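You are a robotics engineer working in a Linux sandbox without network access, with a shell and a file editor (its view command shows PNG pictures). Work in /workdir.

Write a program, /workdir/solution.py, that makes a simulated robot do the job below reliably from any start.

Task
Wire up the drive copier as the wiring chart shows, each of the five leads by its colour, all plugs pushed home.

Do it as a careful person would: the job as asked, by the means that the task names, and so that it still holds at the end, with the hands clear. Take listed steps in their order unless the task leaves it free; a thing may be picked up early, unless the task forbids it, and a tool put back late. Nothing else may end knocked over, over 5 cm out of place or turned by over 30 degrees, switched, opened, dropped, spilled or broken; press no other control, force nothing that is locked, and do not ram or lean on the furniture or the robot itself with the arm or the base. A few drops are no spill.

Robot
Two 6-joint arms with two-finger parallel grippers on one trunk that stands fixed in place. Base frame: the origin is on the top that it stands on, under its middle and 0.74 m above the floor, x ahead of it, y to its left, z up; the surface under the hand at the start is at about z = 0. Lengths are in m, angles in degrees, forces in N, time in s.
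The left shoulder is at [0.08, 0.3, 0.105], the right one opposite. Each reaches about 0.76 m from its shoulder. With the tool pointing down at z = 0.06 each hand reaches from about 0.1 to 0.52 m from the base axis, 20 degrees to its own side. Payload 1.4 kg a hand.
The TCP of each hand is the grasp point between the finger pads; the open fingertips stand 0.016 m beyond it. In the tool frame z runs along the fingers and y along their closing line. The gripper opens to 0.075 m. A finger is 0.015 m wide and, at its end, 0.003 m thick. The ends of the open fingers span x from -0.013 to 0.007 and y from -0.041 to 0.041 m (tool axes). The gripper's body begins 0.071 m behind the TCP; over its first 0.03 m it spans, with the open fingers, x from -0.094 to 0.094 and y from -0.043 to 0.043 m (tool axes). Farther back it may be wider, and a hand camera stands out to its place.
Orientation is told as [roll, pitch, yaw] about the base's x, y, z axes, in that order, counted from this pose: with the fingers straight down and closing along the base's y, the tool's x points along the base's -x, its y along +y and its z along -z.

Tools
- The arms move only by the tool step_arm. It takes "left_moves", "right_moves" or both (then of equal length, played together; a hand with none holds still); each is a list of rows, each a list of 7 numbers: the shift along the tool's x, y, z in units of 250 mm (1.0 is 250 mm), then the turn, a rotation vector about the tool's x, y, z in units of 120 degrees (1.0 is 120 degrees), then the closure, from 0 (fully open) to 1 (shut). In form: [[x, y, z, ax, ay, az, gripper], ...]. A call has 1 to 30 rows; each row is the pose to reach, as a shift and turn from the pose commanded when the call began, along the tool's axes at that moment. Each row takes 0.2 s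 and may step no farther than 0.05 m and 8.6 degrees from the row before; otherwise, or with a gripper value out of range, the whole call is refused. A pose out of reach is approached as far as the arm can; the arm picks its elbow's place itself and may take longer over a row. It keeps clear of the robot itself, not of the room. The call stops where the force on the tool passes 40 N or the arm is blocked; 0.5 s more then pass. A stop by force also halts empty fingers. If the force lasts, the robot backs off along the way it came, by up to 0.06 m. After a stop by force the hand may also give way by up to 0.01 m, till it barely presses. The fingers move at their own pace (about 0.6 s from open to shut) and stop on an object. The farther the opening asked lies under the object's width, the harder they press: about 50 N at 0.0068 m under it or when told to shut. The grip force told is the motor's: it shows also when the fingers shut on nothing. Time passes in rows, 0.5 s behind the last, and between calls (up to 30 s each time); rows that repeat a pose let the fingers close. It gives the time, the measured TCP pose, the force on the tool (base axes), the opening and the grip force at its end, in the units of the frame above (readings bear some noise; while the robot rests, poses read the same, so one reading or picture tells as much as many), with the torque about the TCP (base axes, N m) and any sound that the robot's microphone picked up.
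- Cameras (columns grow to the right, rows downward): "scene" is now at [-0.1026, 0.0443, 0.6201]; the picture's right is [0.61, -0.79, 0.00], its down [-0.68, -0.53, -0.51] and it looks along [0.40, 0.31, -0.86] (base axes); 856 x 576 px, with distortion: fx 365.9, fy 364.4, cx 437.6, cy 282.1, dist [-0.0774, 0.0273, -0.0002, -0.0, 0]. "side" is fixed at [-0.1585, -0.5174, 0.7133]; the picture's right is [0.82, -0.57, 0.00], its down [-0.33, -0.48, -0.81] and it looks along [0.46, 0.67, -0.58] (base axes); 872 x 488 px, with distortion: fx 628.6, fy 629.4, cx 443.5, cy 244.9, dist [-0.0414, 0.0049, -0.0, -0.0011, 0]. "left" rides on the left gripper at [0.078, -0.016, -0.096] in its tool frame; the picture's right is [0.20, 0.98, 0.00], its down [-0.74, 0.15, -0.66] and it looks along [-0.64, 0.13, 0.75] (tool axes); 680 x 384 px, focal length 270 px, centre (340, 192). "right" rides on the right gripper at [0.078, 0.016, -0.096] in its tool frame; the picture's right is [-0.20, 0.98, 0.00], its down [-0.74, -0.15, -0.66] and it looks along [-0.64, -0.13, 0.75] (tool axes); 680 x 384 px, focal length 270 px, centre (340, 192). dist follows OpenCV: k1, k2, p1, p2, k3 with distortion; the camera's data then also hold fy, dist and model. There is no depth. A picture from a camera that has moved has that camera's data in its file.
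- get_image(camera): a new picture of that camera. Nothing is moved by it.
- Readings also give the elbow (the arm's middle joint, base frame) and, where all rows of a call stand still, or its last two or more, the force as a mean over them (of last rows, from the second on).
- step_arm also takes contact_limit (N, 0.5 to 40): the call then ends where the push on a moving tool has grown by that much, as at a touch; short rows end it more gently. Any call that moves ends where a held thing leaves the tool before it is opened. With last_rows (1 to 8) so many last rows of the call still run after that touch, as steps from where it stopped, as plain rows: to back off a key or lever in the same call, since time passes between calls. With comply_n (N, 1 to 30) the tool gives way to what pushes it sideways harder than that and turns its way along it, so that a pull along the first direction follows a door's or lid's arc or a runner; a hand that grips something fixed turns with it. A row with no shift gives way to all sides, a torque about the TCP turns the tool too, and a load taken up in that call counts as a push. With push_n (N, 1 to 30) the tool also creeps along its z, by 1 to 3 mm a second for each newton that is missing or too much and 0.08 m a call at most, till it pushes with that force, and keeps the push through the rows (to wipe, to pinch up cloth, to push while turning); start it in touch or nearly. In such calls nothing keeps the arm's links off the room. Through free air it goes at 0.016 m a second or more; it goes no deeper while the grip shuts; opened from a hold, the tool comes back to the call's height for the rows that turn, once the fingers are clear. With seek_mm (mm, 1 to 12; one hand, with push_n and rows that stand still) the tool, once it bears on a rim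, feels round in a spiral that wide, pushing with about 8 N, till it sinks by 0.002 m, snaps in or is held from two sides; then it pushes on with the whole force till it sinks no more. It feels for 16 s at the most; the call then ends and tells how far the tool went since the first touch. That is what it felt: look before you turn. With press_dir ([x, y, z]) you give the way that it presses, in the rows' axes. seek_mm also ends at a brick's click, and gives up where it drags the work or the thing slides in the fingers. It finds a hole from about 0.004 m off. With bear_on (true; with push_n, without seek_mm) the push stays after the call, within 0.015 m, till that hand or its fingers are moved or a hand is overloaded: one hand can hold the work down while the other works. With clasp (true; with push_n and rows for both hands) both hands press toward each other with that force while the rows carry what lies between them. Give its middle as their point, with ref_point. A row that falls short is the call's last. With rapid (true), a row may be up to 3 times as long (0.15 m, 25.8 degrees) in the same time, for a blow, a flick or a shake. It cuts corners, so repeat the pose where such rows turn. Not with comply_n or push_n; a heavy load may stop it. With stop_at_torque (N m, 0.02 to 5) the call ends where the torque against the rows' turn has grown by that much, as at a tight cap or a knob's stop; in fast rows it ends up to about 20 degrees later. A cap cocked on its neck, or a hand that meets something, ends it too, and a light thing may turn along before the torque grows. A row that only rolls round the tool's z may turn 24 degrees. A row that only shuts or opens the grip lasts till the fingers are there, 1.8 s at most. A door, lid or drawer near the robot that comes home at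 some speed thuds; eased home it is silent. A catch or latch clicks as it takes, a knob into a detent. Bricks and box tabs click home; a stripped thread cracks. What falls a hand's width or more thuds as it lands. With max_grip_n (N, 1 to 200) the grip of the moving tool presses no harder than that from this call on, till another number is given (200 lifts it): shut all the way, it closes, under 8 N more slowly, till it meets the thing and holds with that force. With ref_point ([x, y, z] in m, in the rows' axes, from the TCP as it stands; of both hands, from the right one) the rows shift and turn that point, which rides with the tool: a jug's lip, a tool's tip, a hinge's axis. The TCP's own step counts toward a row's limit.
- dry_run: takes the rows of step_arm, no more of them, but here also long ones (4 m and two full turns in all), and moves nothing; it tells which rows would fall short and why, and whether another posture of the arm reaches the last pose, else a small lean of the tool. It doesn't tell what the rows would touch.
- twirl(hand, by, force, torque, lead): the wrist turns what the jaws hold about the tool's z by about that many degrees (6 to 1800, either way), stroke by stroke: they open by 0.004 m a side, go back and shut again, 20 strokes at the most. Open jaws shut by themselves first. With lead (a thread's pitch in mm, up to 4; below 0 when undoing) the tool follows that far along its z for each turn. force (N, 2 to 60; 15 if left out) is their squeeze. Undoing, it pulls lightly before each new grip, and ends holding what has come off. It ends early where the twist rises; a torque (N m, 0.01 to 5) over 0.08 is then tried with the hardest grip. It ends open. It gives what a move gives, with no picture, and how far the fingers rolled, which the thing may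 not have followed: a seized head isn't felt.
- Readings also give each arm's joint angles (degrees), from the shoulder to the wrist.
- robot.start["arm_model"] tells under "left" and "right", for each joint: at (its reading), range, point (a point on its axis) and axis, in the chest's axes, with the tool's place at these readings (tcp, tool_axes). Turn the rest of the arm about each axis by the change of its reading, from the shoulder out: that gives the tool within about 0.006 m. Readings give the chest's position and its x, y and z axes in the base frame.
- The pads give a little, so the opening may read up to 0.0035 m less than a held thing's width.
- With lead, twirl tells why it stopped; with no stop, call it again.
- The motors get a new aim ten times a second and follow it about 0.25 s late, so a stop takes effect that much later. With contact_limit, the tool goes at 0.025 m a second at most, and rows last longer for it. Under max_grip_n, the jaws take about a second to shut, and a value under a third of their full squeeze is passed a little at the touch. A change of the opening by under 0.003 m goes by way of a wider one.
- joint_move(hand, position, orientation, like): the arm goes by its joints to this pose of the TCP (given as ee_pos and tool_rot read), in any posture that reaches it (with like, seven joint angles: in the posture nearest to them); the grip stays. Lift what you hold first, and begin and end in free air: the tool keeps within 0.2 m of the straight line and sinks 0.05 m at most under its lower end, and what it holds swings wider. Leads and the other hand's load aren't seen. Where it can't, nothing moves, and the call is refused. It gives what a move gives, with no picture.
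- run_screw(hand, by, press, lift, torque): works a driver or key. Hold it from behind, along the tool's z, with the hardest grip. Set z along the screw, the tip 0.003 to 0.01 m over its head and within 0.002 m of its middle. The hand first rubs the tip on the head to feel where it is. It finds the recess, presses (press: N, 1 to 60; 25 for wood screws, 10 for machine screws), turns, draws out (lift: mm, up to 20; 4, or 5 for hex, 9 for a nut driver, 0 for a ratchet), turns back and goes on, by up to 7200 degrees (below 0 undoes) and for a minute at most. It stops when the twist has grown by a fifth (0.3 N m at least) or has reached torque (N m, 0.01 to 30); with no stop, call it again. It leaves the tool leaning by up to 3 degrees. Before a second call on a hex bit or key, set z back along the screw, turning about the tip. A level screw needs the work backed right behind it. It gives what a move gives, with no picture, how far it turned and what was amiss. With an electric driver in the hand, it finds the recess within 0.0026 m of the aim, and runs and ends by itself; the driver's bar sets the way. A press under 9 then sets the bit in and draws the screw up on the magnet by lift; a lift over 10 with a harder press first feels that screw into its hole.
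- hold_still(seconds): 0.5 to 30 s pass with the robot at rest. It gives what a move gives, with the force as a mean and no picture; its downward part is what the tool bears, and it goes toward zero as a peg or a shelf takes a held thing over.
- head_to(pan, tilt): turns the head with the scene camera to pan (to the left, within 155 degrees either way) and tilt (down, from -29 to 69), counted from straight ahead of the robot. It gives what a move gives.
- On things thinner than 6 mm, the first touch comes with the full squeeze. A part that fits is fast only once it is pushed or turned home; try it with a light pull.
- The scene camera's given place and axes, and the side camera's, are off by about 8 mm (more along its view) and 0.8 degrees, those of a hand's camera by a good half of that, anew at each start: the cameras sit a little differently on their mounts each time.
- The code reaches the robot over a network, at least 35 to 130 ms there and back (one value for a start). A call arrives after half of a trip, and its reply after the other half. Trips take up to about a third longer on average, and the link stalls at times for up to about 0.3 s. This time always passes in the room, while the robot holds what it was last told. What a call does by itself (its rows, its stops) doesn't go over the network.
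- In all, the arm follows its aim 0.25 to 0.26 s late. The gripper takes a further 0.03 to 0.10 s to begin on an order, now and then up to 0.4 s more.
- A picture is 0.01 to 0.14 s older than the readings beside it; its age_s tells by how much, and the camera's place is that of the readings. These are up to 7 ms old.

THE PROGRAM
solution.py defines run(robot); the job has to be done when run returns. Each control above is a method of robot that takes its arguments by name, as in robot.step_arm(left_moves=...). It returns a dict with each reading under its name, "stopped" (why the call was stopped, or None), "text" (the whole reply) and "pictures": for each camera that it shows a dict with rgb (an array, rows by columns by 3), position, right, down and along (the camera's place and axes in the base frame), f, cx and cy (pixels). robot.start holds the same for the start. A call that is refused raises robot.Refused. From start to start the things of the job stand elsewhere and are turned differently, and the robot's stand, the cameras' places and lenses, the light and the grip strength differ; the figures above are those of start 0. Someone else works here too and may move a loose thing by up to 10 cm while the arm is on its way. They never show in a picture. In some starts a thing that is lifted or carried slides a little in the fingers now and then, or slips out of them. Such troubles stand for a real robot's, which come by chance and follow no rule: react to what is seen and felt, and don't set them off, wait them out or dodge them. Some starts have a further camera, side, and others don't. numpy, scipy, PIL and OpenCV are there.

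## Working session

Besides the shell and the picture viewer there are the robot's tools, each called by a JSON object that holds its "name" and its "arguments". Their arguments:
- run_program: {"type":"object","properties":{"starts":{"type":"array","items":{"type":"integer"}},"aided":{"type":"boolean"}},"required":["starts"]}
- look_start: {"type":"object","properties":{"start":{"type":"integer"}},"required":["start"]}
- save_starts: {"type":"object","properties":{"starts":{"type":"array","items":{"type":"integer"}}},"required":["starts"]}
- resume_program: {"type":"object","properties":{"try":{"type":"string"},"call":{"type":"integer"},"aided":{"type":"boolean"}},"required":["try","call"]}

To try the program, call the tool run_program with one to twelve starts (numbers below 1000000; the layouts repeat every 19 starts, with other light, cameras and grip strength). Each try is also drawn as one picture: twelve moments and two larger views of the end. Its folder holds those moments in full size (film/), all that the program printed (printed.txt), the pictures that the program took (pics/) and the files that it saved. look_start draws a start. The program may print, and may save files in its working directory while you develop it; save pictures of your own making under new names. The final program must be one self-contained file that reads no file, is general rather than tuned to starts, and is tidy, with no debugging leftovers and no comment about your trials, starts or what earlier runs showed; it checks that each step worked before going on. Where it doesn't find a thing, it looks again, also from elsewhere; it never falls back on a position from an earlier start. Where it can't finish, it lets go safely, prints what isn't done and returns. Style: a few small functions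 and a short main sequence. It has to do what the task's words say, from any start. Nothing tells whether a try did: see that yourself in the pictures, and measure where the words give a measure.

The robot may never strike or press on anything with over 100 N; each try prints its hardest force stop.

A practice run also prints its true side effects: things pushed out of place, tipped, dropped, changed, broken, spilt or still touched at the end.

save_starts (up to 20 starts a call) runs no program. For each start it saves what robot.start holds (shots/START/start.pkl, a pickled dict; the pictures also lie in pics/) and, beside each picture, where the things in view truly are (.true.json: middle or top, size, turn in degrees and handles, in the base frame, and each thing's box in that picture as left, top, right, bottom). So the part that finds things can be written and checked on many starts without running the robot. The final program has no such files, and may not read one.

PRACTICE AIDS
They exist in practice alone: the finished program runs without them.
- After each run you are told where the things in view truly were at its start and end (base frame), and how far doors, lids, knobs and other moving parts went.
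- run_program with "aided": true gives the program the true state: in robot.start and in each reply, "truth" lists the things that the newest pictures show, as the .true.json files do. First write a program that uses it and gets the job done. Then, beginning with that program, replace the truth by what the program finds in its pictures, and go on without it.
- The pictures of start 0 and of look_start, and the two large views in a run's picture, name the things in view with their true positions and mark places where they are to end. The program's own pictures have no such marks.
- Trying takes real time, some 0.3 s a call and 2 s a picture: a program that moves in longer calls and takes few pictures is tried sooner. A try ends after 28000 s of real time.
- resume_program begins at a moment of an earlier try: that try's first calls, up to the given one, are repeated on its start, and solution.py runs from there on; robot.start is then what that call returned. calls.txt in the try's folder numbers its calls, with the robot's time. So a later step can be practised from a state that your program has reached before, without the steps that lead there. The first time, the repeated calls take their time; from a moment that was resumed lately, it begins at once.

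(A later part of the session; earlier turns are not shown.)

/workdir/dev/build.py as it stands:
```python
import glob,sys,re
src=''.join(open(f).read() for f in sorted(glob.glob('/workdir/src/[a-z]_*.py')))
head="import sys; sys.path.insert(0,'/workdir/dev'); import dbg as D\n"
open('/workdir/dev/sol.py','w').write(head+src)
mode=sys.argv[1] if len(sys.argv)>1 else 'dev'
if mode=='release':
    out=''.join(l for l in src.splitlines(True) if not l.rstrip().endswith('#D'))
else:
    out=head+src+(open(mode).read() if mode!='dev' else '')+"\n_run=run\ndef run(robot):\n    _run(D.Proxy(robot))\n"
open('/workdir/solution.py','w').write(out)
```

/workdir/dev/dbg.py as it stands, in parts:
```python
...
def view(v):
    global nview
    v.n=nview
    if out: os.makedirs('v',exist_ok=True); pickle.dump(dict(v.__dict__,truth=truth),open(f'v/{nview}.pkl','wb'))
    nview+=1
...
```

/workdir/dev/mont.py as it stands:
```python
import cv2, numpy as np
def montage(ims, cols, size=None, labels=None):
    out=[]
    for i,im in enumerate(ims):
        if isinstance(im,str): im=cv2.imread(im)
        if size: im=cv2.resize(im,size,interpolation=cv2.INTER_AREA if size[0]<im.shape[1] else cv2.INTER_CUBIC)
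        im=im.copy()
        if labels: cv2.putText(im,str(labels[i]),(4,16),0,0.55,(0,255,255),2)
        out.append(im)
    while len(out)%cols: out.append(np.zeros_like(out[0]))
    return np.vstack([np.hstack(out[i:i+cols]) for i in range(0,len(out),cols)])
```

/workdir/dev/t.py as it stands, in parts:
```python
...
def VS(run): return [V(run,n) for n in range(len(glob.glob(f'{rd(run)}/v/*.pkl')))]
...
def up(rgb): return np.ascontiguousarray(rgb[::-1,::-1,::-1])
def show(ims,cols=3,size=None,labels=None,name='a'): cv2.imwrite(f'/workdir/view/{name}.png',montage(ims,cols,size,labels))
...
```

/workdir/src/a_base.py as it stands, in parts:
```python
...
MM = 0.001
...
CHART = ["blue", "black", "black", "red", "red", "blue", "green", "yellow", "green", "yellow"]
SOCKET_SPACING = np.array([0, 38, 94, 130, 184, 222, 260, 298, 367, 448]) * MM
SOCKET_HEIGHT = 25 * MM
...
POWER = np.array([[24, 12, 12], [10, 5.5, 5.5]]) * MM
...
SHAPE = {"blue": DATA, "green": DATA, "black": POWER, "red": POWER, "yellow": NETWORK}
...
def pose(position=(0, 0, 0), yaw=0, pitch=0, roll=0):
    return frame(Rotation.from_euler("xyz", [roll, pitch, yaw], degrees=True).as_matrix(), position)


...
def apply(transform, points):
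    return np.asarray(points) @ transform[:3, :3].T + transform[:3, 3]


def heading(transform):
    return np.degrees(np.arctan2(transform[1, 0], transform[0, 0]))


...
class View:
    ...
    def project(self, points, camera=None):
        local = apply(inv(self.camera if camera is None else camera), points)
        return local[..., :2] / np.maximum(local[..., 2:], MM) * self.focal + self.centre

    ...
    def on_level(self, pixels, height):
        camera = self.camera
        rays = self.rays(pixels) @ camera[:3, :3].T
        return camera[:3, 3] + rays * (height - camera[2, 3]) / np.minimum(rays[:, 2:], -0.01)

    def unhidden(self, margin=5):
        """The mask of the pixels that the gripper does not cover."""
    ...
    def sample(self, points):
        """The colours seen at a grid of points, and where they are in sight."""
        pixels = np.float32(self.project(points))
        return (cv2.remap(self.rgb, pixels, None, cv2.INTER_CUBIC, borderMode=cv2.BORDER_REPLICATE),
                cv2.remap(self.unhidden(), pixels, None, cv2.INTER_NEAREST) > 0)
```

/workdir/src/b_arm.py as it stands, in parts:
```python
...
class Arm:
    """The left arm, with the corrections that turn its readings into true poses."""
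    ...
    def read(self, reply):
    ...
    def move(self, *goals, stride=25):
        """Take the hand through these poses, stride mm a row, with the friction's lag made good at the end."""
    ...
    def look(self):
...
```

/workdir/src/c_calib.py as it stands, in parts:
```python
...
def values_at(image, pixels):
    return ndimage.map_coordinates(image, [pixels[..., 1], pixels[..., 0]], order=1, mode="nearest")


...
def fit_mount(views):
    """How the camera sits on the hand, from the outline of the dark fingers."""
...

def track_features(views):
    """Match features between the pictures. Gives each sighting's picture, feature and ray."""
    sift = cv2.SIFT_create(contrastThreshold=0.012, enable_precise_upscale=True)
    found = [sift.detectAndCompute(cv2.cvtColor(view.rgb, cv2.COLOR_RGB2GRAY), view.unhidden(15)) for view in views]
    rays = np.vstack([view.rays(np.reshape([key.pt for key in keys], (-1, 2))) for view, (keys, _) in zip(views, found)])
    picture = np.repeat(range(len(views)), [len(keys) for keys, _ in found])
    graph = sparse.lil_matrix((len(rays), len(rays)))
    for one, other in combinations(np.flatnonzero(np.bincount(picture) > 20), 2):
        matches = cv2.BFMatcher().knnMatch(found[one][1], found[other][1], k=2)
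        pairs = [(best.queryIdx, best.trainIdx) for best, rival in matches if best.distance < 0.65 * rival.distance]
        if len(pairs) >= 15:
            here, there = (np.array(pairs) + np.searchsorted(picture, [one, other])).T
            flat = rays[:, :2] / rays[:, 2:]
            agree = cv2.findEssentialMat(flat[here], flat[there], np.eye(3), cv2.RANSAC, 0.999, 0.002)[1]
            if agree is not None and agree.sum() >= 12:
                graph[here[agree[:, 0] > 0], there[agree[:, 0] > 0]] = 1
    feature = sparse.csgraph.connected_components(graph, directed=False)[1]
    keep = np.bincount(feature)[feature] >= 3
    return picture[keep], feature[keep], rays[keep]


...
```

View /workdir/view/a.png

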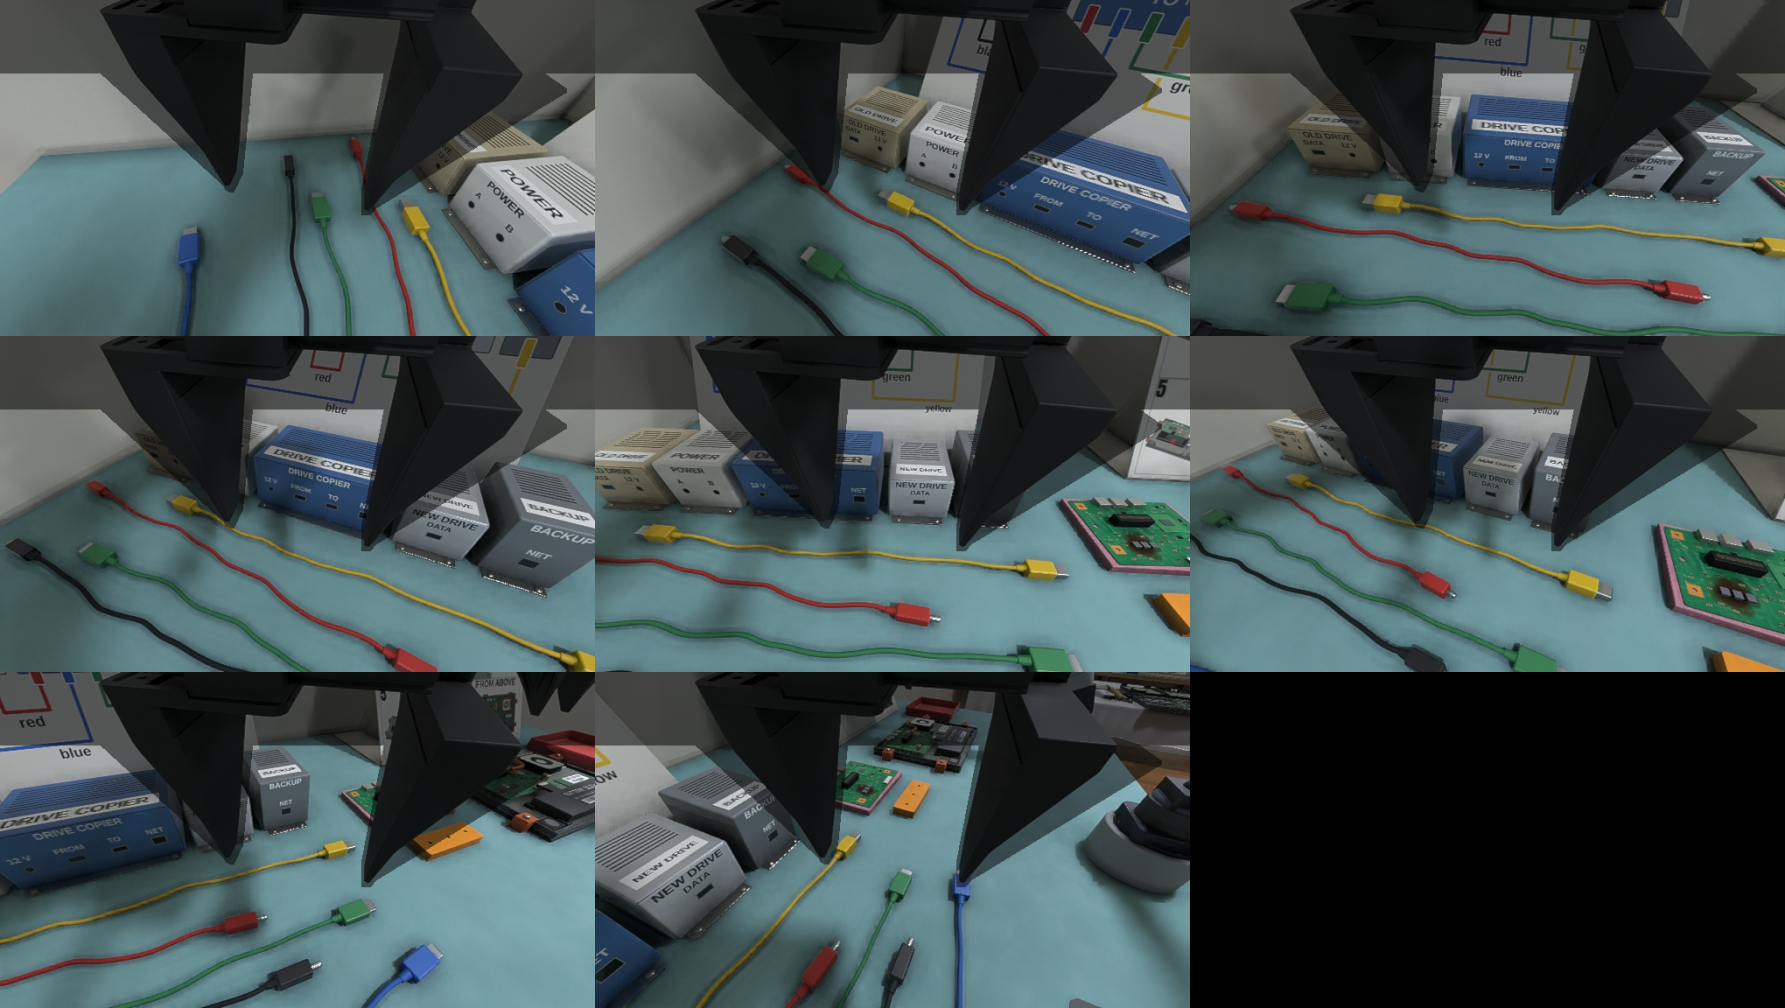

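```bash
cd /workdir; python3 - <<'E'
s=open('src/c_calib.py').read()
s=s[:s.index("def track_features")]+'''# ---------------------------------------------------------------- the sockets

# The row's frame lies on the table under the first socket, with x into the boxes.
HOLES = np.c_[0 * SOCKET_SPACING, -SOCKET_SPACING, 0 * SOCKET_SPACING + SOCKET_HEIGHT]
CELL = 0.5 * MM
FRONTS = np.dstack(np.broadcast_arrays(0, np.arange(0.05, -0.5, -CELL), np.arange(0.065, -0.01, -CELL)[:, None]))
HOLE_CELLS = np.int32(((FRONTS[0, 0] - HOLES)[:, :0:-1] / CELL).round())


def flatten(view, row):
    """The boxes' fronts as seen head-on, and where they are in sight."""
    colours, seen = view.sample(apply(row, FRONTS))
    return np.float32(colours.mean(2)), seen


def summit(scores):
    """The row and column of the highest score, to a fraction of a cell."""
    row, column = np.unravel_index(scores[1:-1, 1:-1].argmax(), np.subtract(scores.shape, 2)) + np.ones(2, int)
    lines = scores[row - 1:row + 2, column], scores[row, column - 1:column + 2]
    return np.add([row, column], [np.clip((c - a) / max(4 * b - 2 * a - 2 * c, 1e-6), -1, 1) for a, b, c in lines])


def around(cell, rows, columns):
    return np.s_[cell[0] - rows:cell[0] + rows + 1, cell[1] - columns:cell[1] + columns + 1]


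def front_points(cells):
    return FRONTS[0, 0] - np.c_[np.zeros(len(cells)), np.reshape(cells, (-1, 2))[:, ::-1]] * CELL


def hole_scores(image, seen, colour):
    """How much each place looks like the dark hole for this colour's plug."""
    z, y = np.mgrid[-14:15, -19:20] * CELL
    _, width, height = SHAPE[colour][1] + MM
    hole = np.hypot(y, z) <= width / 2 if SHAPE[colour] is POWER else (abs(y) <= width / 2) & (abs(z) <= height / 2)
    scores = cv2.matchTemplate(image, ndimage.gaussian_filter(1 - np.float32(hole), 1), cv2.TM_CCOEFF_NORMED)
    return np.pad(scores, ((14, 14), (19, 19))).clip(0) * ndimage.minimum_filter(seen, hole.shape)


def sight_holes(view, row):
    """The holes' pixels near where the row is expected, and how well each one matches."""
    image, seen = flatten(view, row)
    scores = [hole_scores(image, seen, colour) for colour in CHART]
    pattern = sum(ndimage.maximum_filter(each[around(cell, 50, 50)], 9) ** 3 for each, cell in zip(scores, HOLE_CELLS))
    cells = HOLE_CELLS + np.int32(summit(ndimage.gaussian_filter(pattern, 2))) - 50
    windows = [each[around(cell, 10, 10)] for each, cell in zip(scores, cells)]
    cells = cells + np.array([summit(window) for window in windows]) - 10
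    return view.project(apply(row, front_points(cells))), np.array([window.max() for window in windows])


def dark_spots(view):
    """How much each pixel looks like the middle of a small dark spot."""
    shade = np.log(view.rgb.max(2) + 10.0)
    yy, xy, xx = (ndimage.gaussian_filter(shade, 2, order) for order in ((2, 0), (1, 1), (0, 2)))
    return np.sqrt((xx * yy - xy ** 2).clip(0)) * (xx > 0) * view.unhidden()


def find_row(view):
    """Look for dark spots that are spaced like the sockets. Gives the row's frame, or None."""
    spots = dark_spots(view)
    nearby = ndimage.maximum_filter(spots, 7)
    peaks = np.argwhere(spots == nearby)
    places = view.on_level(peaks[np.argsort(-spots[tuple(peaks.T)])[:150], ::-1], SOCKET_HEIGHT)
    guesses = []
    for left, right in ((1, 8), (2, 7), (3, 9), (0, 5), (2, 8)):
        span = (places[None] - places[:, None]) / (SOCKET_SPACING[right] - SOCKET_SPACING[left])
        first, second = np.nonzero((abs(np.log(norm(span, axis=2) + 1e-9)) < 0.3) & (span[..., 1] < -0.5))
        guesses.append(places[first, None] + span[first, second, None] * (SOCKET_SPACING - SOCKET_SPACING[left])[:, None])
    guesses = np.vstack(guesses)
    support = np.sqrt(values_at(nearby, view.project(guesses))).sum(1)
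    for holes in guesses[np.argsort(-support)[:40]]:
        x, y, _ = holes[0] - holes[-1]
        row = pose(holes.mean(0), np.degrees(np.arctan2(-x, y))) @ pose(-HOLES.mean(0))
        if np.sum(sight_holes(view, row)[1] > 0.7) >= 8:
            return row
    return None


'''
open('src/c_calib.py','w').write(s)
E
cat > src/z_main.py <<'E'
def run(robot):
    arm = Arm(robot)
    def lf(p,*a): arm.move(pose(p,*a)); return arm.look()
    views=[lf([0.2,0.45,0.11],40,30),lf([0.22,0.4,0.1],10,30),lf([0.22,0.33,0.1],-20,30)]
    arm.mount=fit_mount(views); arm.opening=0.002
    lf([0.28,0.4,0.12]); lf([0.3,0.35,0.13],10)
    for y,yaw in zip(np.linspace(.18,.58,6),(20,-10,15,-15,10,-15)): lf([.37,y,.08],yaw)
    lf([.33,.55,.05],0,35); lf([.33,.4,.05],0,0); lf([.33,.25,.05],0,35)
    lf([.3,.25,.05],-60,0); lf([.22,.3,.05],-15,25); lf([.2,.48,.06],20,25); lf([.3,.48,.05],60,0)
E
python3 dev/build.py
```

```text
(no output)
```

{"name": "run_program", "arguments": {"starts": [5,6,10], "aided": true}}

```text
start 5: the program ran to its end; ended at 32 s after 36 calls; force stops 0; side effects: none; picture: runs/006_start5/film.png
truly, at the start (base frame, m): yellow network lead middle [0.339, 0.355, 0.004]; yellow network plug middle [0.327, 0.551, 0.007], turned -6.0 degrees; yellow network plug middle [0.362, 0.159, 0.007], turned -177.0 degrees; red power lead middle [0.327, 0.431, 0.003]; red power plug middle [0.363, 0.613, 0.006], turned 15.0 degrees; red power plug middle [0.301, 0.247, 0.006], turned -172.0 degrees; green data lead middle [0.246, 0.325, 0.003]; green data plug middle [0.253, 0.521, 0.005], turned -2.0 degrees; green data plug middle [0.24, 0.127, 0.005], turned 178.0 degrees; black power lead middle [0.211, 0.445, 0.003]; black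 power plug middle [0.203, 0.642, 0.006], turned 2.0 degrees; black power plug middle [0.219, 0.248, 0.006], turned -178.0 degrees; blue data lead middle [0.143, 0.357, 0.003]; blue data plug middle [0.1, 0.55, 0.005], turned 12.0 degrees; blue data plug middle [0.184, 0.165, 0.005], turned -168.0 degrees; knurled board screw middle [0.336, -0.272, 0.02], turned -90.0 degrees
truly, at the end (base frame, m): yellow network lead middle [0.339, 0.355, 0.004]; yellow network plug middle [0.327, 0.551, 0.007], turned -6.0 degrees; yellow network plug middle [0.362, 0.159, 0.007], turned -177.0 degrees; red power lead middle [0.327, 0.431, 0.003]; red power plug middle [0.363, 0.613, 0.006], turned 15.0 degrees; red power plug middle [0.301, 0.247, 0.006], turned -172.0 degrees; green data lead middle [0.246, 0.325, 0.003]; green data plug middle [0.253, 0.521, 0.005], turned -2.0 degrees; green data plug middle [0.24, 0.127, 0.005], turned 178.0 degrees; black power lead middle [0.211, 0.445, 0.003]; black power plug middle [0.203, 0.642, 0.006], turned 2.0 degrees; black power plug middle [0.219, 0.248, 0.006], turned -178.0 degrees; blue data lead middle [0.143, 0.357, 0.003]; blue data plug middle [0.1, 0.55, 0.005], turned 12.0 degrees; blue data plug middle [0.184, 0.165, 0.005], turned -168.0 degrees; knurled board screw middle [0.336, -0.272, 0.02], turned -90.0 degrees

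start 6: the program ran to its end; ended at 33 s after 36 calls; force stops 0; side effects: none; picture: runs/006_start6/film.png
truly, at the start (base frame, m): yellow network lead middle [0.339, 0.332, 0.003]; yellow network plug middle [0.349, 0.529, 0.007], turned -3.0 degrees; yellow network plug middle [0.329, 0.134, 0.007], turned 177.0 degrees; red power lead middle [0.305, 0.455, 0.003]; red power plug middle [0.329, 0.651, 0.006], turned -7.0 degrees; red power plug middle [0.279, 0.26, 0.006], turned 173.0 degrees; green data lead middle [0.254, 0.357, 0.003]; green data plug middle [0.258, 0.554, 0.005], turned -1.0 degrees; green data plug middle [0.25, 0.16, 0.005], turned 179.0 degrees; black power lead middle [0.227, 0.429, 0.003]; black power plug middle [0.233, 0.626, 0.006], turned -2.0 degrees; black power plug middle [0.222, 0.232, 0.006], turned 178.0 degrees; blue data lead middle [0.162, 0.33, 0.003]; blue data plug middle [0.132, 0.525, 0.005], turned 9.0 degrees; blue data plug middle [0.191, 0.135, 0.005], turned -171.0 degrees; knurled board screw middle [0.336, -0.272, 0.02], turned -90.0 degrees
truly, at the end (base frame, m): yellow network lead middle [0.339, 0.332, 0.003]; yellow network plug middle [0.349, 0.529, 0.007], turned -3.0 degrees; yellow network plug middle [0.329, 0.134, 0.007], turned 177.0 degrees; red power lead middle [0.305, 0.455, 0.003]; red power plug middle [0.329, 0.651, 0.006], turned -7.0 degrees; red power plug middle [0.279, 0.26, 0.006], turned 173.0 degrees; green data lead middle [0.254, 0.357, 0.003]; green data plug middle [0.258, 0.554, 0.005], turned -1.0 degrees; green data plug middle [0.25, 0.16, 0.005], turned 179.0 degrees; black power lead middle [0.227, 0.429, 0.003]; black power plug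 middle [0.233, 0.626, 0.006], turned -2.0 degrees; black power plug middle [0.222, 0.232, 0.006], turned 178.0 degrees; blue data lead middle [0.162, 0.33, 0.003]; blue data plug middle [0.191, 0.135, 0.005], turned -171.0 degrees; knurled board screw middle [0.336, -0.272, 0.02], turned -90.0 degrees; new board middle [0.366, -0.22, 0.021], turned -90.0 degrees

start 10: the program ran to its end; ended at 33 s after 36 calls; force stops 0; side effects: none; picture: runs/006_start10/film.png
truly, at the start (base frame, m): yellow network lead middle [0.349, 0.314, 0.003]; yellow network plug middle [0.362, 0.512, 0.007], turned -4.0 degrees; yellow network plug middle [0.336, 0.116, 0.007], turned 176.0 degrees; red power lead middle [0.304, 0.371, 0.003]; red power plug middle [0.307, 0.568, 0.006], turned -1.0 degrees; red power plug middle [0.3, 0.174, 0.006], turned 179.0 degrees; green data lead middle [0.264, 0.297, 0.003]; green data plug middle [0.25, 0.494, 0.005], turned 4.0 degrees; green data plug middle [0.279, 0.101, 0.005], turned -176.0 degrees; black power lead middle [0.236, 0.43, 0.003]; black power plug middle [0.246, 0.627, 0.006], turned -3.0 degrees; black power plug middle [0.227, 0.233, 0.006], turned 177.0 degrees; blue data lead middle [0.179, 0.334, 0.003]; blue data plug middle [0.185, 0.531, 0.005], turned -2.0 degrees; blue data plug middle [0.171, 0.137, 0.005], turned 178.0 degrees; knurled board screw middle [0.336, -0.272, 0.02], turned -90.0 degrees
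truly, at the end (base frame, m): yellow network lead middle [0.349, 0.314, 0.003]; yellow network plug middle [0.362, 0.512, 0.007], turned -4.0 degrees; yellow network plug middle [0.336, 0.116, 0.007], turned 176.0 degrees; red power lead middle [0.304, 0.371, 0.003]; red power plug middle [0.307, 0.568, 0.006], turned -1.0 degrees; red power plug middle [0.3, 0.174, 0.006], turned 179.0 degrees; green data lead middle [0.264, 0.297, 0.003]; green data plug middle [0.25, 0.494, 0.005], turned 4.0 degrees; green data plug middle [0.279, 0.101, 0.005], turned -176.0 degrees; black power lead middle [0.236, 0.43, 0.003]; black power plug middle [0.246, 0.627, 0.006], turned -3.0 degrees; black power plug middle [0.227, 0.233, 0.006], turned 177.0 degrees; blue data lead middle [0.179, 0.334, 0.003]; blue data plug middle [0.185, 0.531, 0.005], turned -2.0 degrees; blue data plug middle [0.171, 0.137, 0.005], turned 178.0 degrees; knurled board screw middle [0.336, -0.272, 0.02], turned -90.0 degrees
```

```bash
cd /workdir && ls && cat src/a_base.py src/b_arm.py
```

```text
dev
pics
runs
shots
solution.py
src
start0
view
"""Wire up the drive copier with the left arm, guided by its hand camera."""
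from dataclasses import dataclass
from itertools import combinations, product

import cv2
import numpy as np
from numpy.linalg import inv, norm
from scipy import ndimage, sparse
from scipy.optimize import least_squares
from scipy.spatial.transform import Rotation

MM = 0.001

# The sockets from left to right: the lead that the chart gives each, and its distance from the first.
CHART = ["blue", "black", "black", "red", "red", "blue", "green", "yellow", "green", "yellow"]
SOCKET_SPACING = np.array([0, 38, 94, 130, 184, 222, 260, 298, 367, 448]) * MM
SOCKET_HEIGHT = 25 * MM

# Length, width and height of a plug's body and of its metal nose.
DATA = np.array([[24, 17, 10], [12, 12, 4.5]]) * MM
POWER = np.array([[24, 12, 12], [10, 5.5, 5.5]]) * MM
NETWORK = np.array([[24, 15, 13], [14, 11.7, 8]]) * MM
SHAPE = {"blue": DATA, "green": DATA, "black": POWER, "red": POWER, "yellow": NETWORK}


class Trouble(Exception):
    """A step did not work."""


# ---------------------------------------------------------------- geometry

def frame(rotation, position=(0, 0, 0)):
    matrix = np.eye(4)
    matrix[:3, :3], matrix[:3, 3] = rotation, position
    return matrix


def pose(position=(0, 0, 0), yaw=0, pitch=0, roll=0):
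    return frame(Rotation.from_euler("xyz", [roll, pitch, yaw], degrees=True).as_matrix(), position)


def motion(vector):
    """The transform for a shift (mm) and a rotation vector (degrees)."""
    return frame(cv2.Rodrigues(np.radians(vector[3:6]))[0], np.asarray(vector[:3]) * MM)


def difference(first, second):
    """The motion vector that leads from the first pose to the second."""
    step = inv(first) @ second
    return np.r_[step[:3, 3] / MM, Rotation.from_matrix(step[:3, :3]).as_rotvec(degrees=True)]


def apply(transform, points):
    return np.asarray(points) @ transform[:3, :3].T + transform[:3, 3]


def heading(transform):
    return np.degrees(np.arctan2(transform[1, 0], transform[0, 0]))


def tame(residuals):
    """Let large residuals count for little in a least-squares fit."""
    return np.sign(residuals) * np.sqrt(np.log1p(residuals ** 2))


# The hand's frame lies at the fingertips' lowest edge, with x along a held plug and z up. The tool
# leans back in it, so that the fingers' sloping fronts stay clear of the boxes.
LEAN = 35
TOOL_DOWN = frame(np.diag([-1, 1, -1]))
TOOL_TO_HAND = pose([6.8 * MM, 0, 15.8 * MM]) @ inv(pose(pitch=-LEAN) @ TOOL_DOWN)
FULL_OPENING = 0.0752
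FINGER_EDGES = np.array([[[6.8, 2.7, 15.7], [6.8, 7.5, -11]], [[6.8, 7.5, -11], [7.2, 18.5, -38]],
                         [[-45, 1.9, -30], [-5.9, -0.6, 14]], [[6.8, 1.5, 15.7], [6.8, 2.1, 15.7]]]) * MM


@dataclass
class View:
    """A picture of the hand camera, and where the arm was."""
    rgb: np.ndarray
    focal: float
    centre: np.ndarray
    joints: np.ndarray
    opening: float
    hand: np.ndarray
    mount: np.ndarray

    @property
    def camera(self):
        return self.hand @ self.mount

    def project(self, points, camera=None):
        local = apply(inv(self.camera if camera is None else camera), points)
        return local[..., :2] / np.maximum(local[..., 2:], MM) * self.focal + self.centre

    def rays(self, pixels):
        """Unit directions, in the camera's axes."""
        rays = np.c_[(pixels - self.centre) / self.focal, np.ones(len(pixels))]
        return rays / norm(rays, axis=1, keepdims=True)

    def on_level(self, pixels, height):
        camera = self.camera
        rays = self.rays(pixels) @ camera[:3, :3].T
        return camera[:3, 3] + rays * (height - camera[2, 3]) / np.minimum(rays[:, 2:], -0.01)

    def unhidden(self, margin=5):
        """The mask of the pixels that the gripper does not cover."""
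        mask = np.ones(self.rgb.shape[:2], np.uint8)
        camera = TOOL_TO_HAND @ self.mount
        root = np.array([[20, 0, -68], [20, 27, -68], [-85, 2, -68]]) * MM
        tip = np.r_[FINGER_EDGES[0], FINGER_EDGES[2], [[7.5 * MM, 0, 15.7 * MM]]]
        for side, part in product((-1, 1), (tip, np.r_[FINGER_EDGES[1], tip[2:], root])):
            outline = self.project((part + [0, self.opening / 2, 0]) * [1, side, 1], camera)
            cv2.fillConvexPoly(mask, cv2.convexHull(np.int32(outline.round())), 0)
        mask[int(self.project([[0.02, 0, -0.066]], camera)[0, 1]):] = 0
        return cv2.erode(mask, np.ones((margin, margin), np.uint8))

    def sample(self, points):
        """The colours seen at a grid of points, and where they are in sight."""
        pixels = np.float32(self.project(points))
        return (cv2.remap(self.rgb, pixels, None, cv2.INTER_CUBIC, borderMode=cv2.BORDER_REPLICATE),
                cv2.remap(self.unhidden(), pixels, None, cv2.INTER_NEAREST) > 0)


# ---------------------------------------------------------------- the arm

FRICTION_LAG = np.array([0.33, 0.38, 0.38, 0.45, 0.4, 0.42])  # how far each joint trails its command
BASE_PLAY = 0.14


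class Arm:
    """The left arm, with the corrections that turn its readings into true poses."""

    def __init__(self, robot):
        self.robot = robot
        model, chest = robot.start["arm_model"]["left"], np.array(robot.start["chest position"])
        self.rest, points, axes, self.limits = (np.delete(model[key], 2, 0) for key in ("at", "point", "axis", "range"))
        self.points, self.axes = points + chest, axes / norm(axes, axis=1, keepdims=True)
        self.rest_tool = frame(Rotation.from_matrix(np.transpose(model["tool_axes"])).as_matrix(), model["tcp"] + chest)
        self.offsets, self.base, self.play, self.joints = np.zeros(6), np.eye(4), np.zeros(6), self.rest
        self.read(robot.start)
        self.command, self.opening = self.tool, FULL_OPENING
        picture = robot.start["pictures"]["left"]
        axes = Rotation.from_matrix(np.c_[picture["right"], picture["down"], picture["along"]]).as_matrix()
        self.mount = inv(self.tool @ TOOL_TO_HAND) @ frame(axes, picture["position"])

    def read(self, reply):
        self.reply = reply
        self.tool = pose(reply["left_ee_pos"], *reply["left_tool_rot"][::-1]) @ TOOL_DOWN
        rounded = np.delete(reply["left_joint angles"], 2)
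        joints = self.invert(self.tool, rounded)
        joints = rounded if joints is None else (joints + rounded) / 2
        self.play[0] = np.clip(self.play[0] + self.joints[0] - joints[0], -BASE_PLAY, BASE_PLAY)
        self.joints = joints

    def links(self, joints):
        """How each link has moved from its rest."""
        moved = [np.eye(4)]
        for axis, point, angle in zip(self.axes, self.points, np.radians(joints - self.rest)):
            turn = cv2.Rodrigues(axis * angle)[0]
            moved.append(moved[-1] @ frame(turn, point - turn @ point))
        return np.array(moved[1:])

    def invert(self, tool, joints):
        """The joint angles at which the tool reads as this pose, or None."""
        for _ in range(40):
            links = self.links(joints)
            now = links[-1] @ self.rest_tool
            error = np.r_[tool[:3, 3] - now[:3, 3], cv2.Rodrigues(tool[:3, :3] @ now[:3, :3].T)[0].ravel()]
            if abs(error).max() < 2e-5:
                return joints
            axes = np.einsum("nij,nj->ni", links[:, :3, :3], self.axes)
            points = np.einsum("nij,nj->ni", links[:, :3, :3], self.points) + links[:, :3, 3]
            step = np.degrees(np.linalg.lstsq(np.c_[np.cross(axes, now[:3, 3] - points), axes].T, error, rcond=None)[0])
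            joints = joints + step / max(1, abs(step).max() / 15)
        return None

    def hand_at(self, joints):
        return self.base @ self.links(joints + self.offsets)[-1] @ self.rest_tool @ TOOL_TO_HAND

    @property
    def hand(self):
        return self.hand_at(self.joints + self.play)

    def solve(self, hand):
        """The joint angles that bring the hand to this pose, or None."""
        tool = inv(self.base) @ hand @ inv(TOOL_TO_HAND)
        x, y, _ = tool[:3, 3] - self.points[0]
        bearing = np.degrees(np.arctan2(y, x))
        twist = (heading(hand) - bearing + 180) % 360 - 180
        joints = self.invert(tool, np.array([-bearing, 10, 105, 55, 90, twist]))
        if joints is None:
            return None
        joints = joints - self.offsets
        return joints if np.all((joints > self.limits[:, 0] + 1.5) & (joints < self.limits[:, 1] - 1.5)) else None

    def send(self, commands, **options):
        """Command the tool through these poses."""
        closure = float(np.clip(1 - self.opening / FULL_OPENING, 0, 1))
        for first in range(0, len(commands), 30):
            batch = commands[first:first + 30]
            rows = [[*(difference(self.command, tool) / np.repeat([250, 120], 3)).tolist(), closure] for tool in batch]
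            self.read(self.robot.step_arm(left_moves=rows, **options))
            self.command = self.tool if self.reply["stopped"] else batch[-1]
            if self.reply["stopped"]:
                raise Trouble(self.reply["stopped"])

    def move(self, *goals, stride=25):
        """Take the hand through these poses, stride mm a row, with the friction's lag made good at the end."""
        route = [self.joints] + [self.solve(goal) for goal in goals]
        if any(joints is None for joints in route):
            raise Trouble("out of reach")
        way = route[-1] - route[-2] - self.play
        route[-1] = route[-1] + (FRICTION_LAG + np.eye(6)[0] * BASE_PLAY) * np.clip(way / 0.12, -1, 1)
        commands = [self.command]
        for joints in route[1:]:
            start = commands[-1]
            step = difference(start, self.links(joints)[-1] @ self.rest_tool)
            count = int(max(norm(step[:3]) / stride, norm(step[3:]) / 8)) + 1
            commands += [start @ motion(step * row / count) for row in range(1, count + 1)]
        self.send(commands[1:])

    def settle(self, goal, tolerance, tries=5):
        """Move the hand until it reads within the tolerance (mm, along its axes) of the goal."""
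        for _ in range(tries):
            error = abs(difference(goal, self.hand))
            if np.all(error[:3] < tolerance) and error[3:].max() < 1.5:
                break
            self.move(goal, stride=8)

    def grip(self, opening, force=200):
        self.opening = opening
        self.send([self.command] * 2, max_grip_n=force)
        return self.reply["left_opening"]

    def look(self):
        picture = self.robot.get_image(camera="left")["pictures"]["left"]
        view = View(np.ascontiguousarray(picture["rgb"]), picture["f"], np.array([picture["cx"], picture["cy"]]) - 0.5,
                    self.joints + self.play, self.reply["left_opening"], self.hand, self.mount)
        D.view(view)  #D
        return view
```

```bash
cd /workdir && cat src/c_calib.py src/z_main.py dev/build.py dev/dbg.py dev/t.py; ls dev runs
```

```text
# ---------------------------------------------------------------- calibration

def edge_points(view, edges, camera, count):
    """Pixels along 3D edges, and the edges' normals in the picture."""
    share = np.linspace(0.15, 0.85, count)[:, None]
    pixels = view.project(edges[:, :1] * (1 - share) + edges[:, 1:] * share, camera)
    along = pixels[:, -1] - pixels[:, 0]
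    normals = along[:, ::-1] * [1, -1] / np.maximum(norm(along, axis=1, keepdims=True), 1e-9)
    return pixels.reshape(-1, 2), normals.repeat(count, 0)


def values_at(image, pixels):
    return ndimage.map_coordinates(image, [pixels[..., 1], pixels[..., 0]], order=1, mode="nearest")


def steepest_rise(image, pixels, normals, reach):
    """Where the image rises most along each normal, and by how much."""
    steps = np.arange(-reach - 1, reach + 1.1, 0.25)
    profile = values_at(image, pixels[:, None] + normals[:, None] * steps[:, None])
    rise = ndimage.gaussian_filter1d(profile[:, 8:] - profile[:, :-8], 1.5, mode="nearest")
    return pixels + normals * steps[4 + rise.argmax(1), None], rise.max(1)


def fit_mount(views):
    """How the camera sits on the hand, from the outline of the dark fingers."""
    view = views[0]
    image = ndimage.gaussian_filter(np.mean([each.rgb.max(2) for each in views], 0), 0.6)
    finger = FINGER_EDGES + [0, view.opening / 2, 0]
    edges = apply(inv(TOOL_TO_HAND), np.r_[finger, finger[:, ::-1] * [1, -1, 1]])

    def outline(change):
        return edge_points(view, edges, view.mount @ motion(change), 10)

    def contrast(change):
        pixels, normals = outline(change)
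        return np.minimum(values_at(image, pixels + 3 * normals) - values_at(image, pixels - 3 * normals), 20).sum()

    shifts = product(np.arange(-13.5, 14, 1.5), range(-12, 13, 2), range(-21, 22, 3), [0], [0], [0])
    change = np.array(max(shifts, key=contrast), float)
    for reach in (4, 2, 1.5):
        pixels, normals = outline(change)
        found, _ = steepest_rise(image, pixels, normals, reach)
        change = least_squares(lambda x: np.r_[tame(((outline(x)[0] - found) * normals).sum(1) / 0.4),
                                               x[:3] / 5, x[3:] / 0.25], change).x
    D.log("mount", change)  #D
    return view.mount @ motion(change)


# ---------------------------------------------------------------- the sockets

# The row's frame lies on the table under the first socket, with x into the boxes.
HOLES = np.c_[0 * SOCKET_SPACING, -SOCKET_SPACING, 0 * SOCKET_SPACING + SOCKET_HEIGHT]
CELL = 0.5 * MM
FRONTS = np.dstack(np.broadcast_arrays(0, np.arange(0.05, -0.5, -CELL), np.arange(0.065, -0.01, -CELL)[:, None]))
HOLE_CELLS = np.int32(((FRONTS[0, 0] - HOLES)[:, :0:-1] / CELL).round())


def flatten(view, row):
    """The boxes' fronts as seen head-on, and where they are in sight."""
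    colours, seen = view.sample(apply(row, FRONTS))
    return np.float32(colours.mean(2)), seen


def summit(scores):
    """The row and column of the highest score, to a fraction of a cell."""
    row, column = np.unravel_index(scores[1:-1, 1:-1].argmax(), np.subtract(scores.shape, 2)) + np.ones(2, int)
    lines = scores[row - 1:row + 2, column], scores[row, column - 1:column + 2]
    return np.add([row, column], [np.clip((c - a) / max(4 * b - 2 * a - 2 * c, 1e-6), -1, 1) for a, b, c in lines])


def around(cell, rows, columns):
    return np.s_[cell[0] - rows:cell[0] + rows + 1, cell[1] - columns:cell[1] + columns + 1]


def front_points(cells):
    return FRONTS[0, 0] - np.c_[np.zeros(len(cells)), np.reshape(cells, (-1, 2))[:, ::-1]] * CELL


def hole_scores(image, seen, colour):
    """How much each place looks like the dark hole for this colour's plug."""
    z, y = np.mgrid[-14:15, -19:20] * CELL
    _, width, height = SHAPE[colour][1] + MM
    hole = np.hypot(y, z) <= width / 2 if SHAPE[colour] is POWER else (abs(y) <= width / 2) & (abs(z) <= height / 2)
    scores = cv2.matchTemplate(image, ndimage.gaussian_filter(1 - np.float32(hole), 1), cv2.TM_CCOEFF_NORMED)
    return np.pad(scores, ((14, 14), (19, 19))).clip(0) * ndimage.minimum_filter(seen, hole.shape)


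def sight_holes(view, row):
    """The holes' pixels near where the row is expected, and how well each one matches."""
    image, seen = flatten(view, row)
    scores = [hole_scores(image, seen, colour) for colour in CHART]
    pattern = sum(ndimage.maximum_filter(each[around(cell, 50, 50)], 9) ** 3 for each, cell in zip(scores, HOLE_CELLS))
    cells = HOLE_CELLS + np.int32(summit(ndimage.gaussian_filter(pattern, 2))) - 50
    windows = [each[around(cell, 10, 10)] for each, cell in zip(scores, cells)]
    cells = cells + np.array([summit(window) for window in windows]) - 10
    return view.project(apply(row, front_points(cells))), np.array([window.max() for window in windows])


def dark_spots(view):
    """How much each pixel looks like the middle of a small dark spot."""
    shade = np.log(view.rgb.max(2) + 10.0)
    yy, xy, xx = (ndimage.gaussian_filter(shade, 2, order) for order in ((2, 0), (1, 1), (0, 2)))
    return np.sqrt((xx * yy - xy ** 2).clip(0)) * (xx > 0) * view.unhidden()


def find_row(view):
    """Look for dark spots that are spaced like the sockets. Gives the row's frame, or None."""
    spots = dark_spots(view)
    nearby = ndimage.maximum_filter(spots, 7)
    peaks = np.argwhere(spots == nearby)
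    places = view.on_level(peaks[np.argsort(-spots[tuple(peaks.T)])[:150], ::-1], SOCKET_HEIGHT)
    guesses = []
    for left, right in ((1, 8), (2, 7), (3, 9), (0, 5), (2, 8)):
        span = (places[None] - places[:, None]) / (SOCKET_SPACING[right] - SOCKET_SPACING[left])
        first, second = np.nonzero((abs(np.log(norm(span, axis=2) + 1e-9)) < 0.3) & (span[..., 1] < -0.5))
        guesses.append(places[first, None] + span[first, second, None] * (SOCKET_SPACING - SOCKET_SPACING[left])[:, None])
    guesses = np.vstack(guesses)
    support = np.sqrt(values_at(nearby, view.project(guesses))).sum(1)
    for holes in guesses[np.argsort(-support)[:40]]:
        x, y, _ = holes[0] - holes[-1]
        row = pose(holes.mean(0), np.degrees(np.arctan2(-x, y))) @ pose(-HOLES.mean(0))
        if np.sum(sight_holes(view, row)[1] > 0.7) >= 8:
            return row
    return None


def run(robot):
    arm = Arm(robot)
    def lf(p,*a): arm.move(pose(p,*a)); return arm.look()
    views=[lf([0.2,0.45,0.11],40,30),lf([0.22,0.4,0.1],10,30),lf([0.22,0.33,0.1],-20,30)]
    arm.mount=fit_mount(views); arm.opening=0.002
    lf([0.28,0.4,0.12]); lf([0.3,0.35,0.13],10)
    for y,yaw in zip(np.linspace(.18,.58,6),(20,-10,15,-15,10,-15)): lf([.37,y,.08],yaw)
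    lf([.33,.55,.05],0,35); lf([.33,.4,.05],0,0); lf([.33,.25,.05],0,35)
    lf([.3,.25,.05],-60,0); lf([.22,.3,.05],-15,25); lf([.2,.48,.06],20,25); lf([.3,.48,.05],60,0)
import glob,sys,re
src=''.join(open(f).read() for f in sorted(glob.glob('/workdir/src/[a-z]_*.py')))
head="import sys; sys.path.insert(0,'/workdir/dev'); import dbg as D\n"
open('/workdir/dev/sol.py','w').write(head+src)
mode=sys.argv[1] if len(sys.argv)>1 else 'dev'
if mode=='release':
    out=''.join(l for l in src.splitlines(True) if not l.rstrip().endswith('#D'))
else:
    out=head+src+(open(mode).read() if mode!='dev' else '')+"\n_run=run\ndef run(robot):\n    _run(D.Proxy(robot))\n"
open('/workdir/solution.py','w').write(out)
"""development-only logging"""
import pickle, numpy as np, os, time, sys
np.set_printoptions(precision=2,suppress=True,linewidth=220)
robot=None; nview=0; calls=0; now=0; out=None; truth=None
def log(*a):
    a=[round(float(x),4) if isinstance(x,(float,np.floating)) else x for x in a]
    if out: print(f'[{now:.0f}s c{calls} v{nview-1}]',*a,file=out,flush=True)
    elif not os.environ.get('QUIET'): print(*a)
def view(v):
    global nview
    v.n=nview
    if out: os.makedirs('v',exist_ok=True); pickle.dump(dict(v.__dict__,truth=truth),open(f'v/{nview}.pkl','wb'))
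    nview+=1
def pack(o):
    if isinstance(o,list): return [pack(x) for x in o]
    if isinstance(o,dict): return {k:pack(x) for k,x in o.items()}
    if hasattr(o,'__dict__'): return ('OBJ',type(o).__name__,pack({k:v for k,v in o.__dict__.items() if k!='robot'}))
    return o
def unpack(o,g):
    if isinstance(o,list): return [unpack(x,g) for x in o]
    if isinstance(o,dict): return {k:unpack(x,g) for k,x in o.items()}
    if isinstance(o,tuple) and len(o)==3 and isinstance(o[0],str) and o[0]=='OBJ':
        x=object.__new__(g[o[1]]); x.__dict__.update(unpack(o[2],g)); return x
    return o
def state(**k):
    if out: pickle.dump(pack(k),open(f'state{calls}.pkl','wb')); log('STATE',calls)
def load(path,g): return unpack(pickle.load(open(path,'rb')),g)
def shot(name,cam='scene'):
    import cv2
    cv2.imwrite(f'{name}.png',robot.get_image(camera=cam)['pictures'][cam]['rgb'][...,::-1])
def true(colour):
    return [t for t in truth or [] if t['name'].startswith(colour) and 'plug' in t['name']]
def tr(colour): return ' '.join('(%.0f,%.0f,%.0f|%d,%d,h%.0f)'%(*(np.array(t['centre'])*1e3),t['yaw'],t['tilt'],np.diff(t['foot_top_z'])[0]*1e3) for t in true(colour))
class Proxy:
    def __init__(s,r):
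        global robot,out,truth
        s.r=r; s.start=r.start; s.Refused=r.Refused; robot=s; out=open('log.txt','w'); s.f=open('replies.txt','w'); truth=r.start.get('truth')
    def __getattr__(s,n):
        def call(**k):
            global calls,now,truth
            try: r=getattr(s.r,n)(**k)
            except s.Refused as e: log('REFUSED',n,e); raise
            calls+=1; now=r.get('time',now); truth=r.get('truth',truth)
            if n!='get_image':
                extra=[l for l in r['text'].split('\n') if not l.startswith(('time','left_','right_','chest','head pan','left joints allow','right joints allow'))]
                print(calls,now,n,{a:(b if 'moves' not in a else len(b)) for a,b in k.items()},*[r.get('left_'+x) for x in ('ee_pos','tool_rot','contact_force','opening','grip_force','joint angles')],extra,file=s.f,flush=True)
                if extra and n!='dry_run': log('!!',extra)
            return r
        return call
import sys,pickle,glob,os,time; sys.path.insert(0,'/workdir/dev')
from sol import *
import sol
from mont import montage
def rd(run):
    return run if os.path.isdir(run) else sorted(glob.glob(f'/workdir/runs/{run}'))[-1]
def V(run,n):
    v=object.__new__(View); v.__dict__.update(pickle.load(open(f'{rd(run)}/v/{n}.pkl','rb'))); return v
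def VS(run): return [V(run,n) for n in range(len(glob.glob(f'{rd(run)}/v/*.pkl')))]
def ST(run,k=0): return D.load(sorted(glob.glob(f'{rd(run)}/state*.pkl'),key=lambda s:int(s.split('state')[-1][:-4]))[k],vars(sol))
def up(rgb): return np.ascontiguousarray(rgb[::-1,::-1,::-1])
def show(ims,cols=3,size=None,labels=None,name='a'): cv2.imwrite(f'/workdir/view/{name}.png',montage(ims,cols,size,labels))
class FakeRobot:
    def __init__(s,n): s.start=pickle.load(open(f'/workdir/shots/{n}/start.pkl','rb'))
dev:
__pycache__
arm0.py
build.py
dbg.py
fing.pkl
fing.py
fing2.pkl
fing2.py
fitarm.py
geo.py
mont.py
pts.py
rig.py
sfm.py
sol.py
t.py
z.py

runs:
002_start0
003_start0
003_start5
003_start8
004_start0
004_start5
005_start6
006_start10
006_start5
006_start6
```

```bash
cd /workdir && python3 dev/build.py && cat > dev/e1.py <<'E'
from t import *
ims=[];lab=[]
for run in ['006_start5','006_start6','006_start10']:
    vs=VS(run)
    for n in (3,4):
        v=vs[n]; t=time.time(); row=find_row(v); print(run,n,time.time()-t, None if row is None else (row[:3,3]*1e3,heading(row)))
        im=v.rgb.copy()
        if row is not None:
            px,sc=sight_holes(v,row); print(sc)
            for p in px: cv2.circle(im,tuple(np.int32(p.round())),7,(255,0,255),1)
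        ims.append(up(im)); lab.append(f'{run} {n}')
show(ims,2,None,lab)
E
cd dev && python3 e1.py
```

```text
006_start5 3 1.777754306793213 None
006_start5 4 1.8026483058929443 None
006_start6 3 1.6532559394836426 None
006_start6 4 1.78694748878479 None
006_start10 3 1.6963675022125244 None
006_start10 4 1.7670183181762695 None
```

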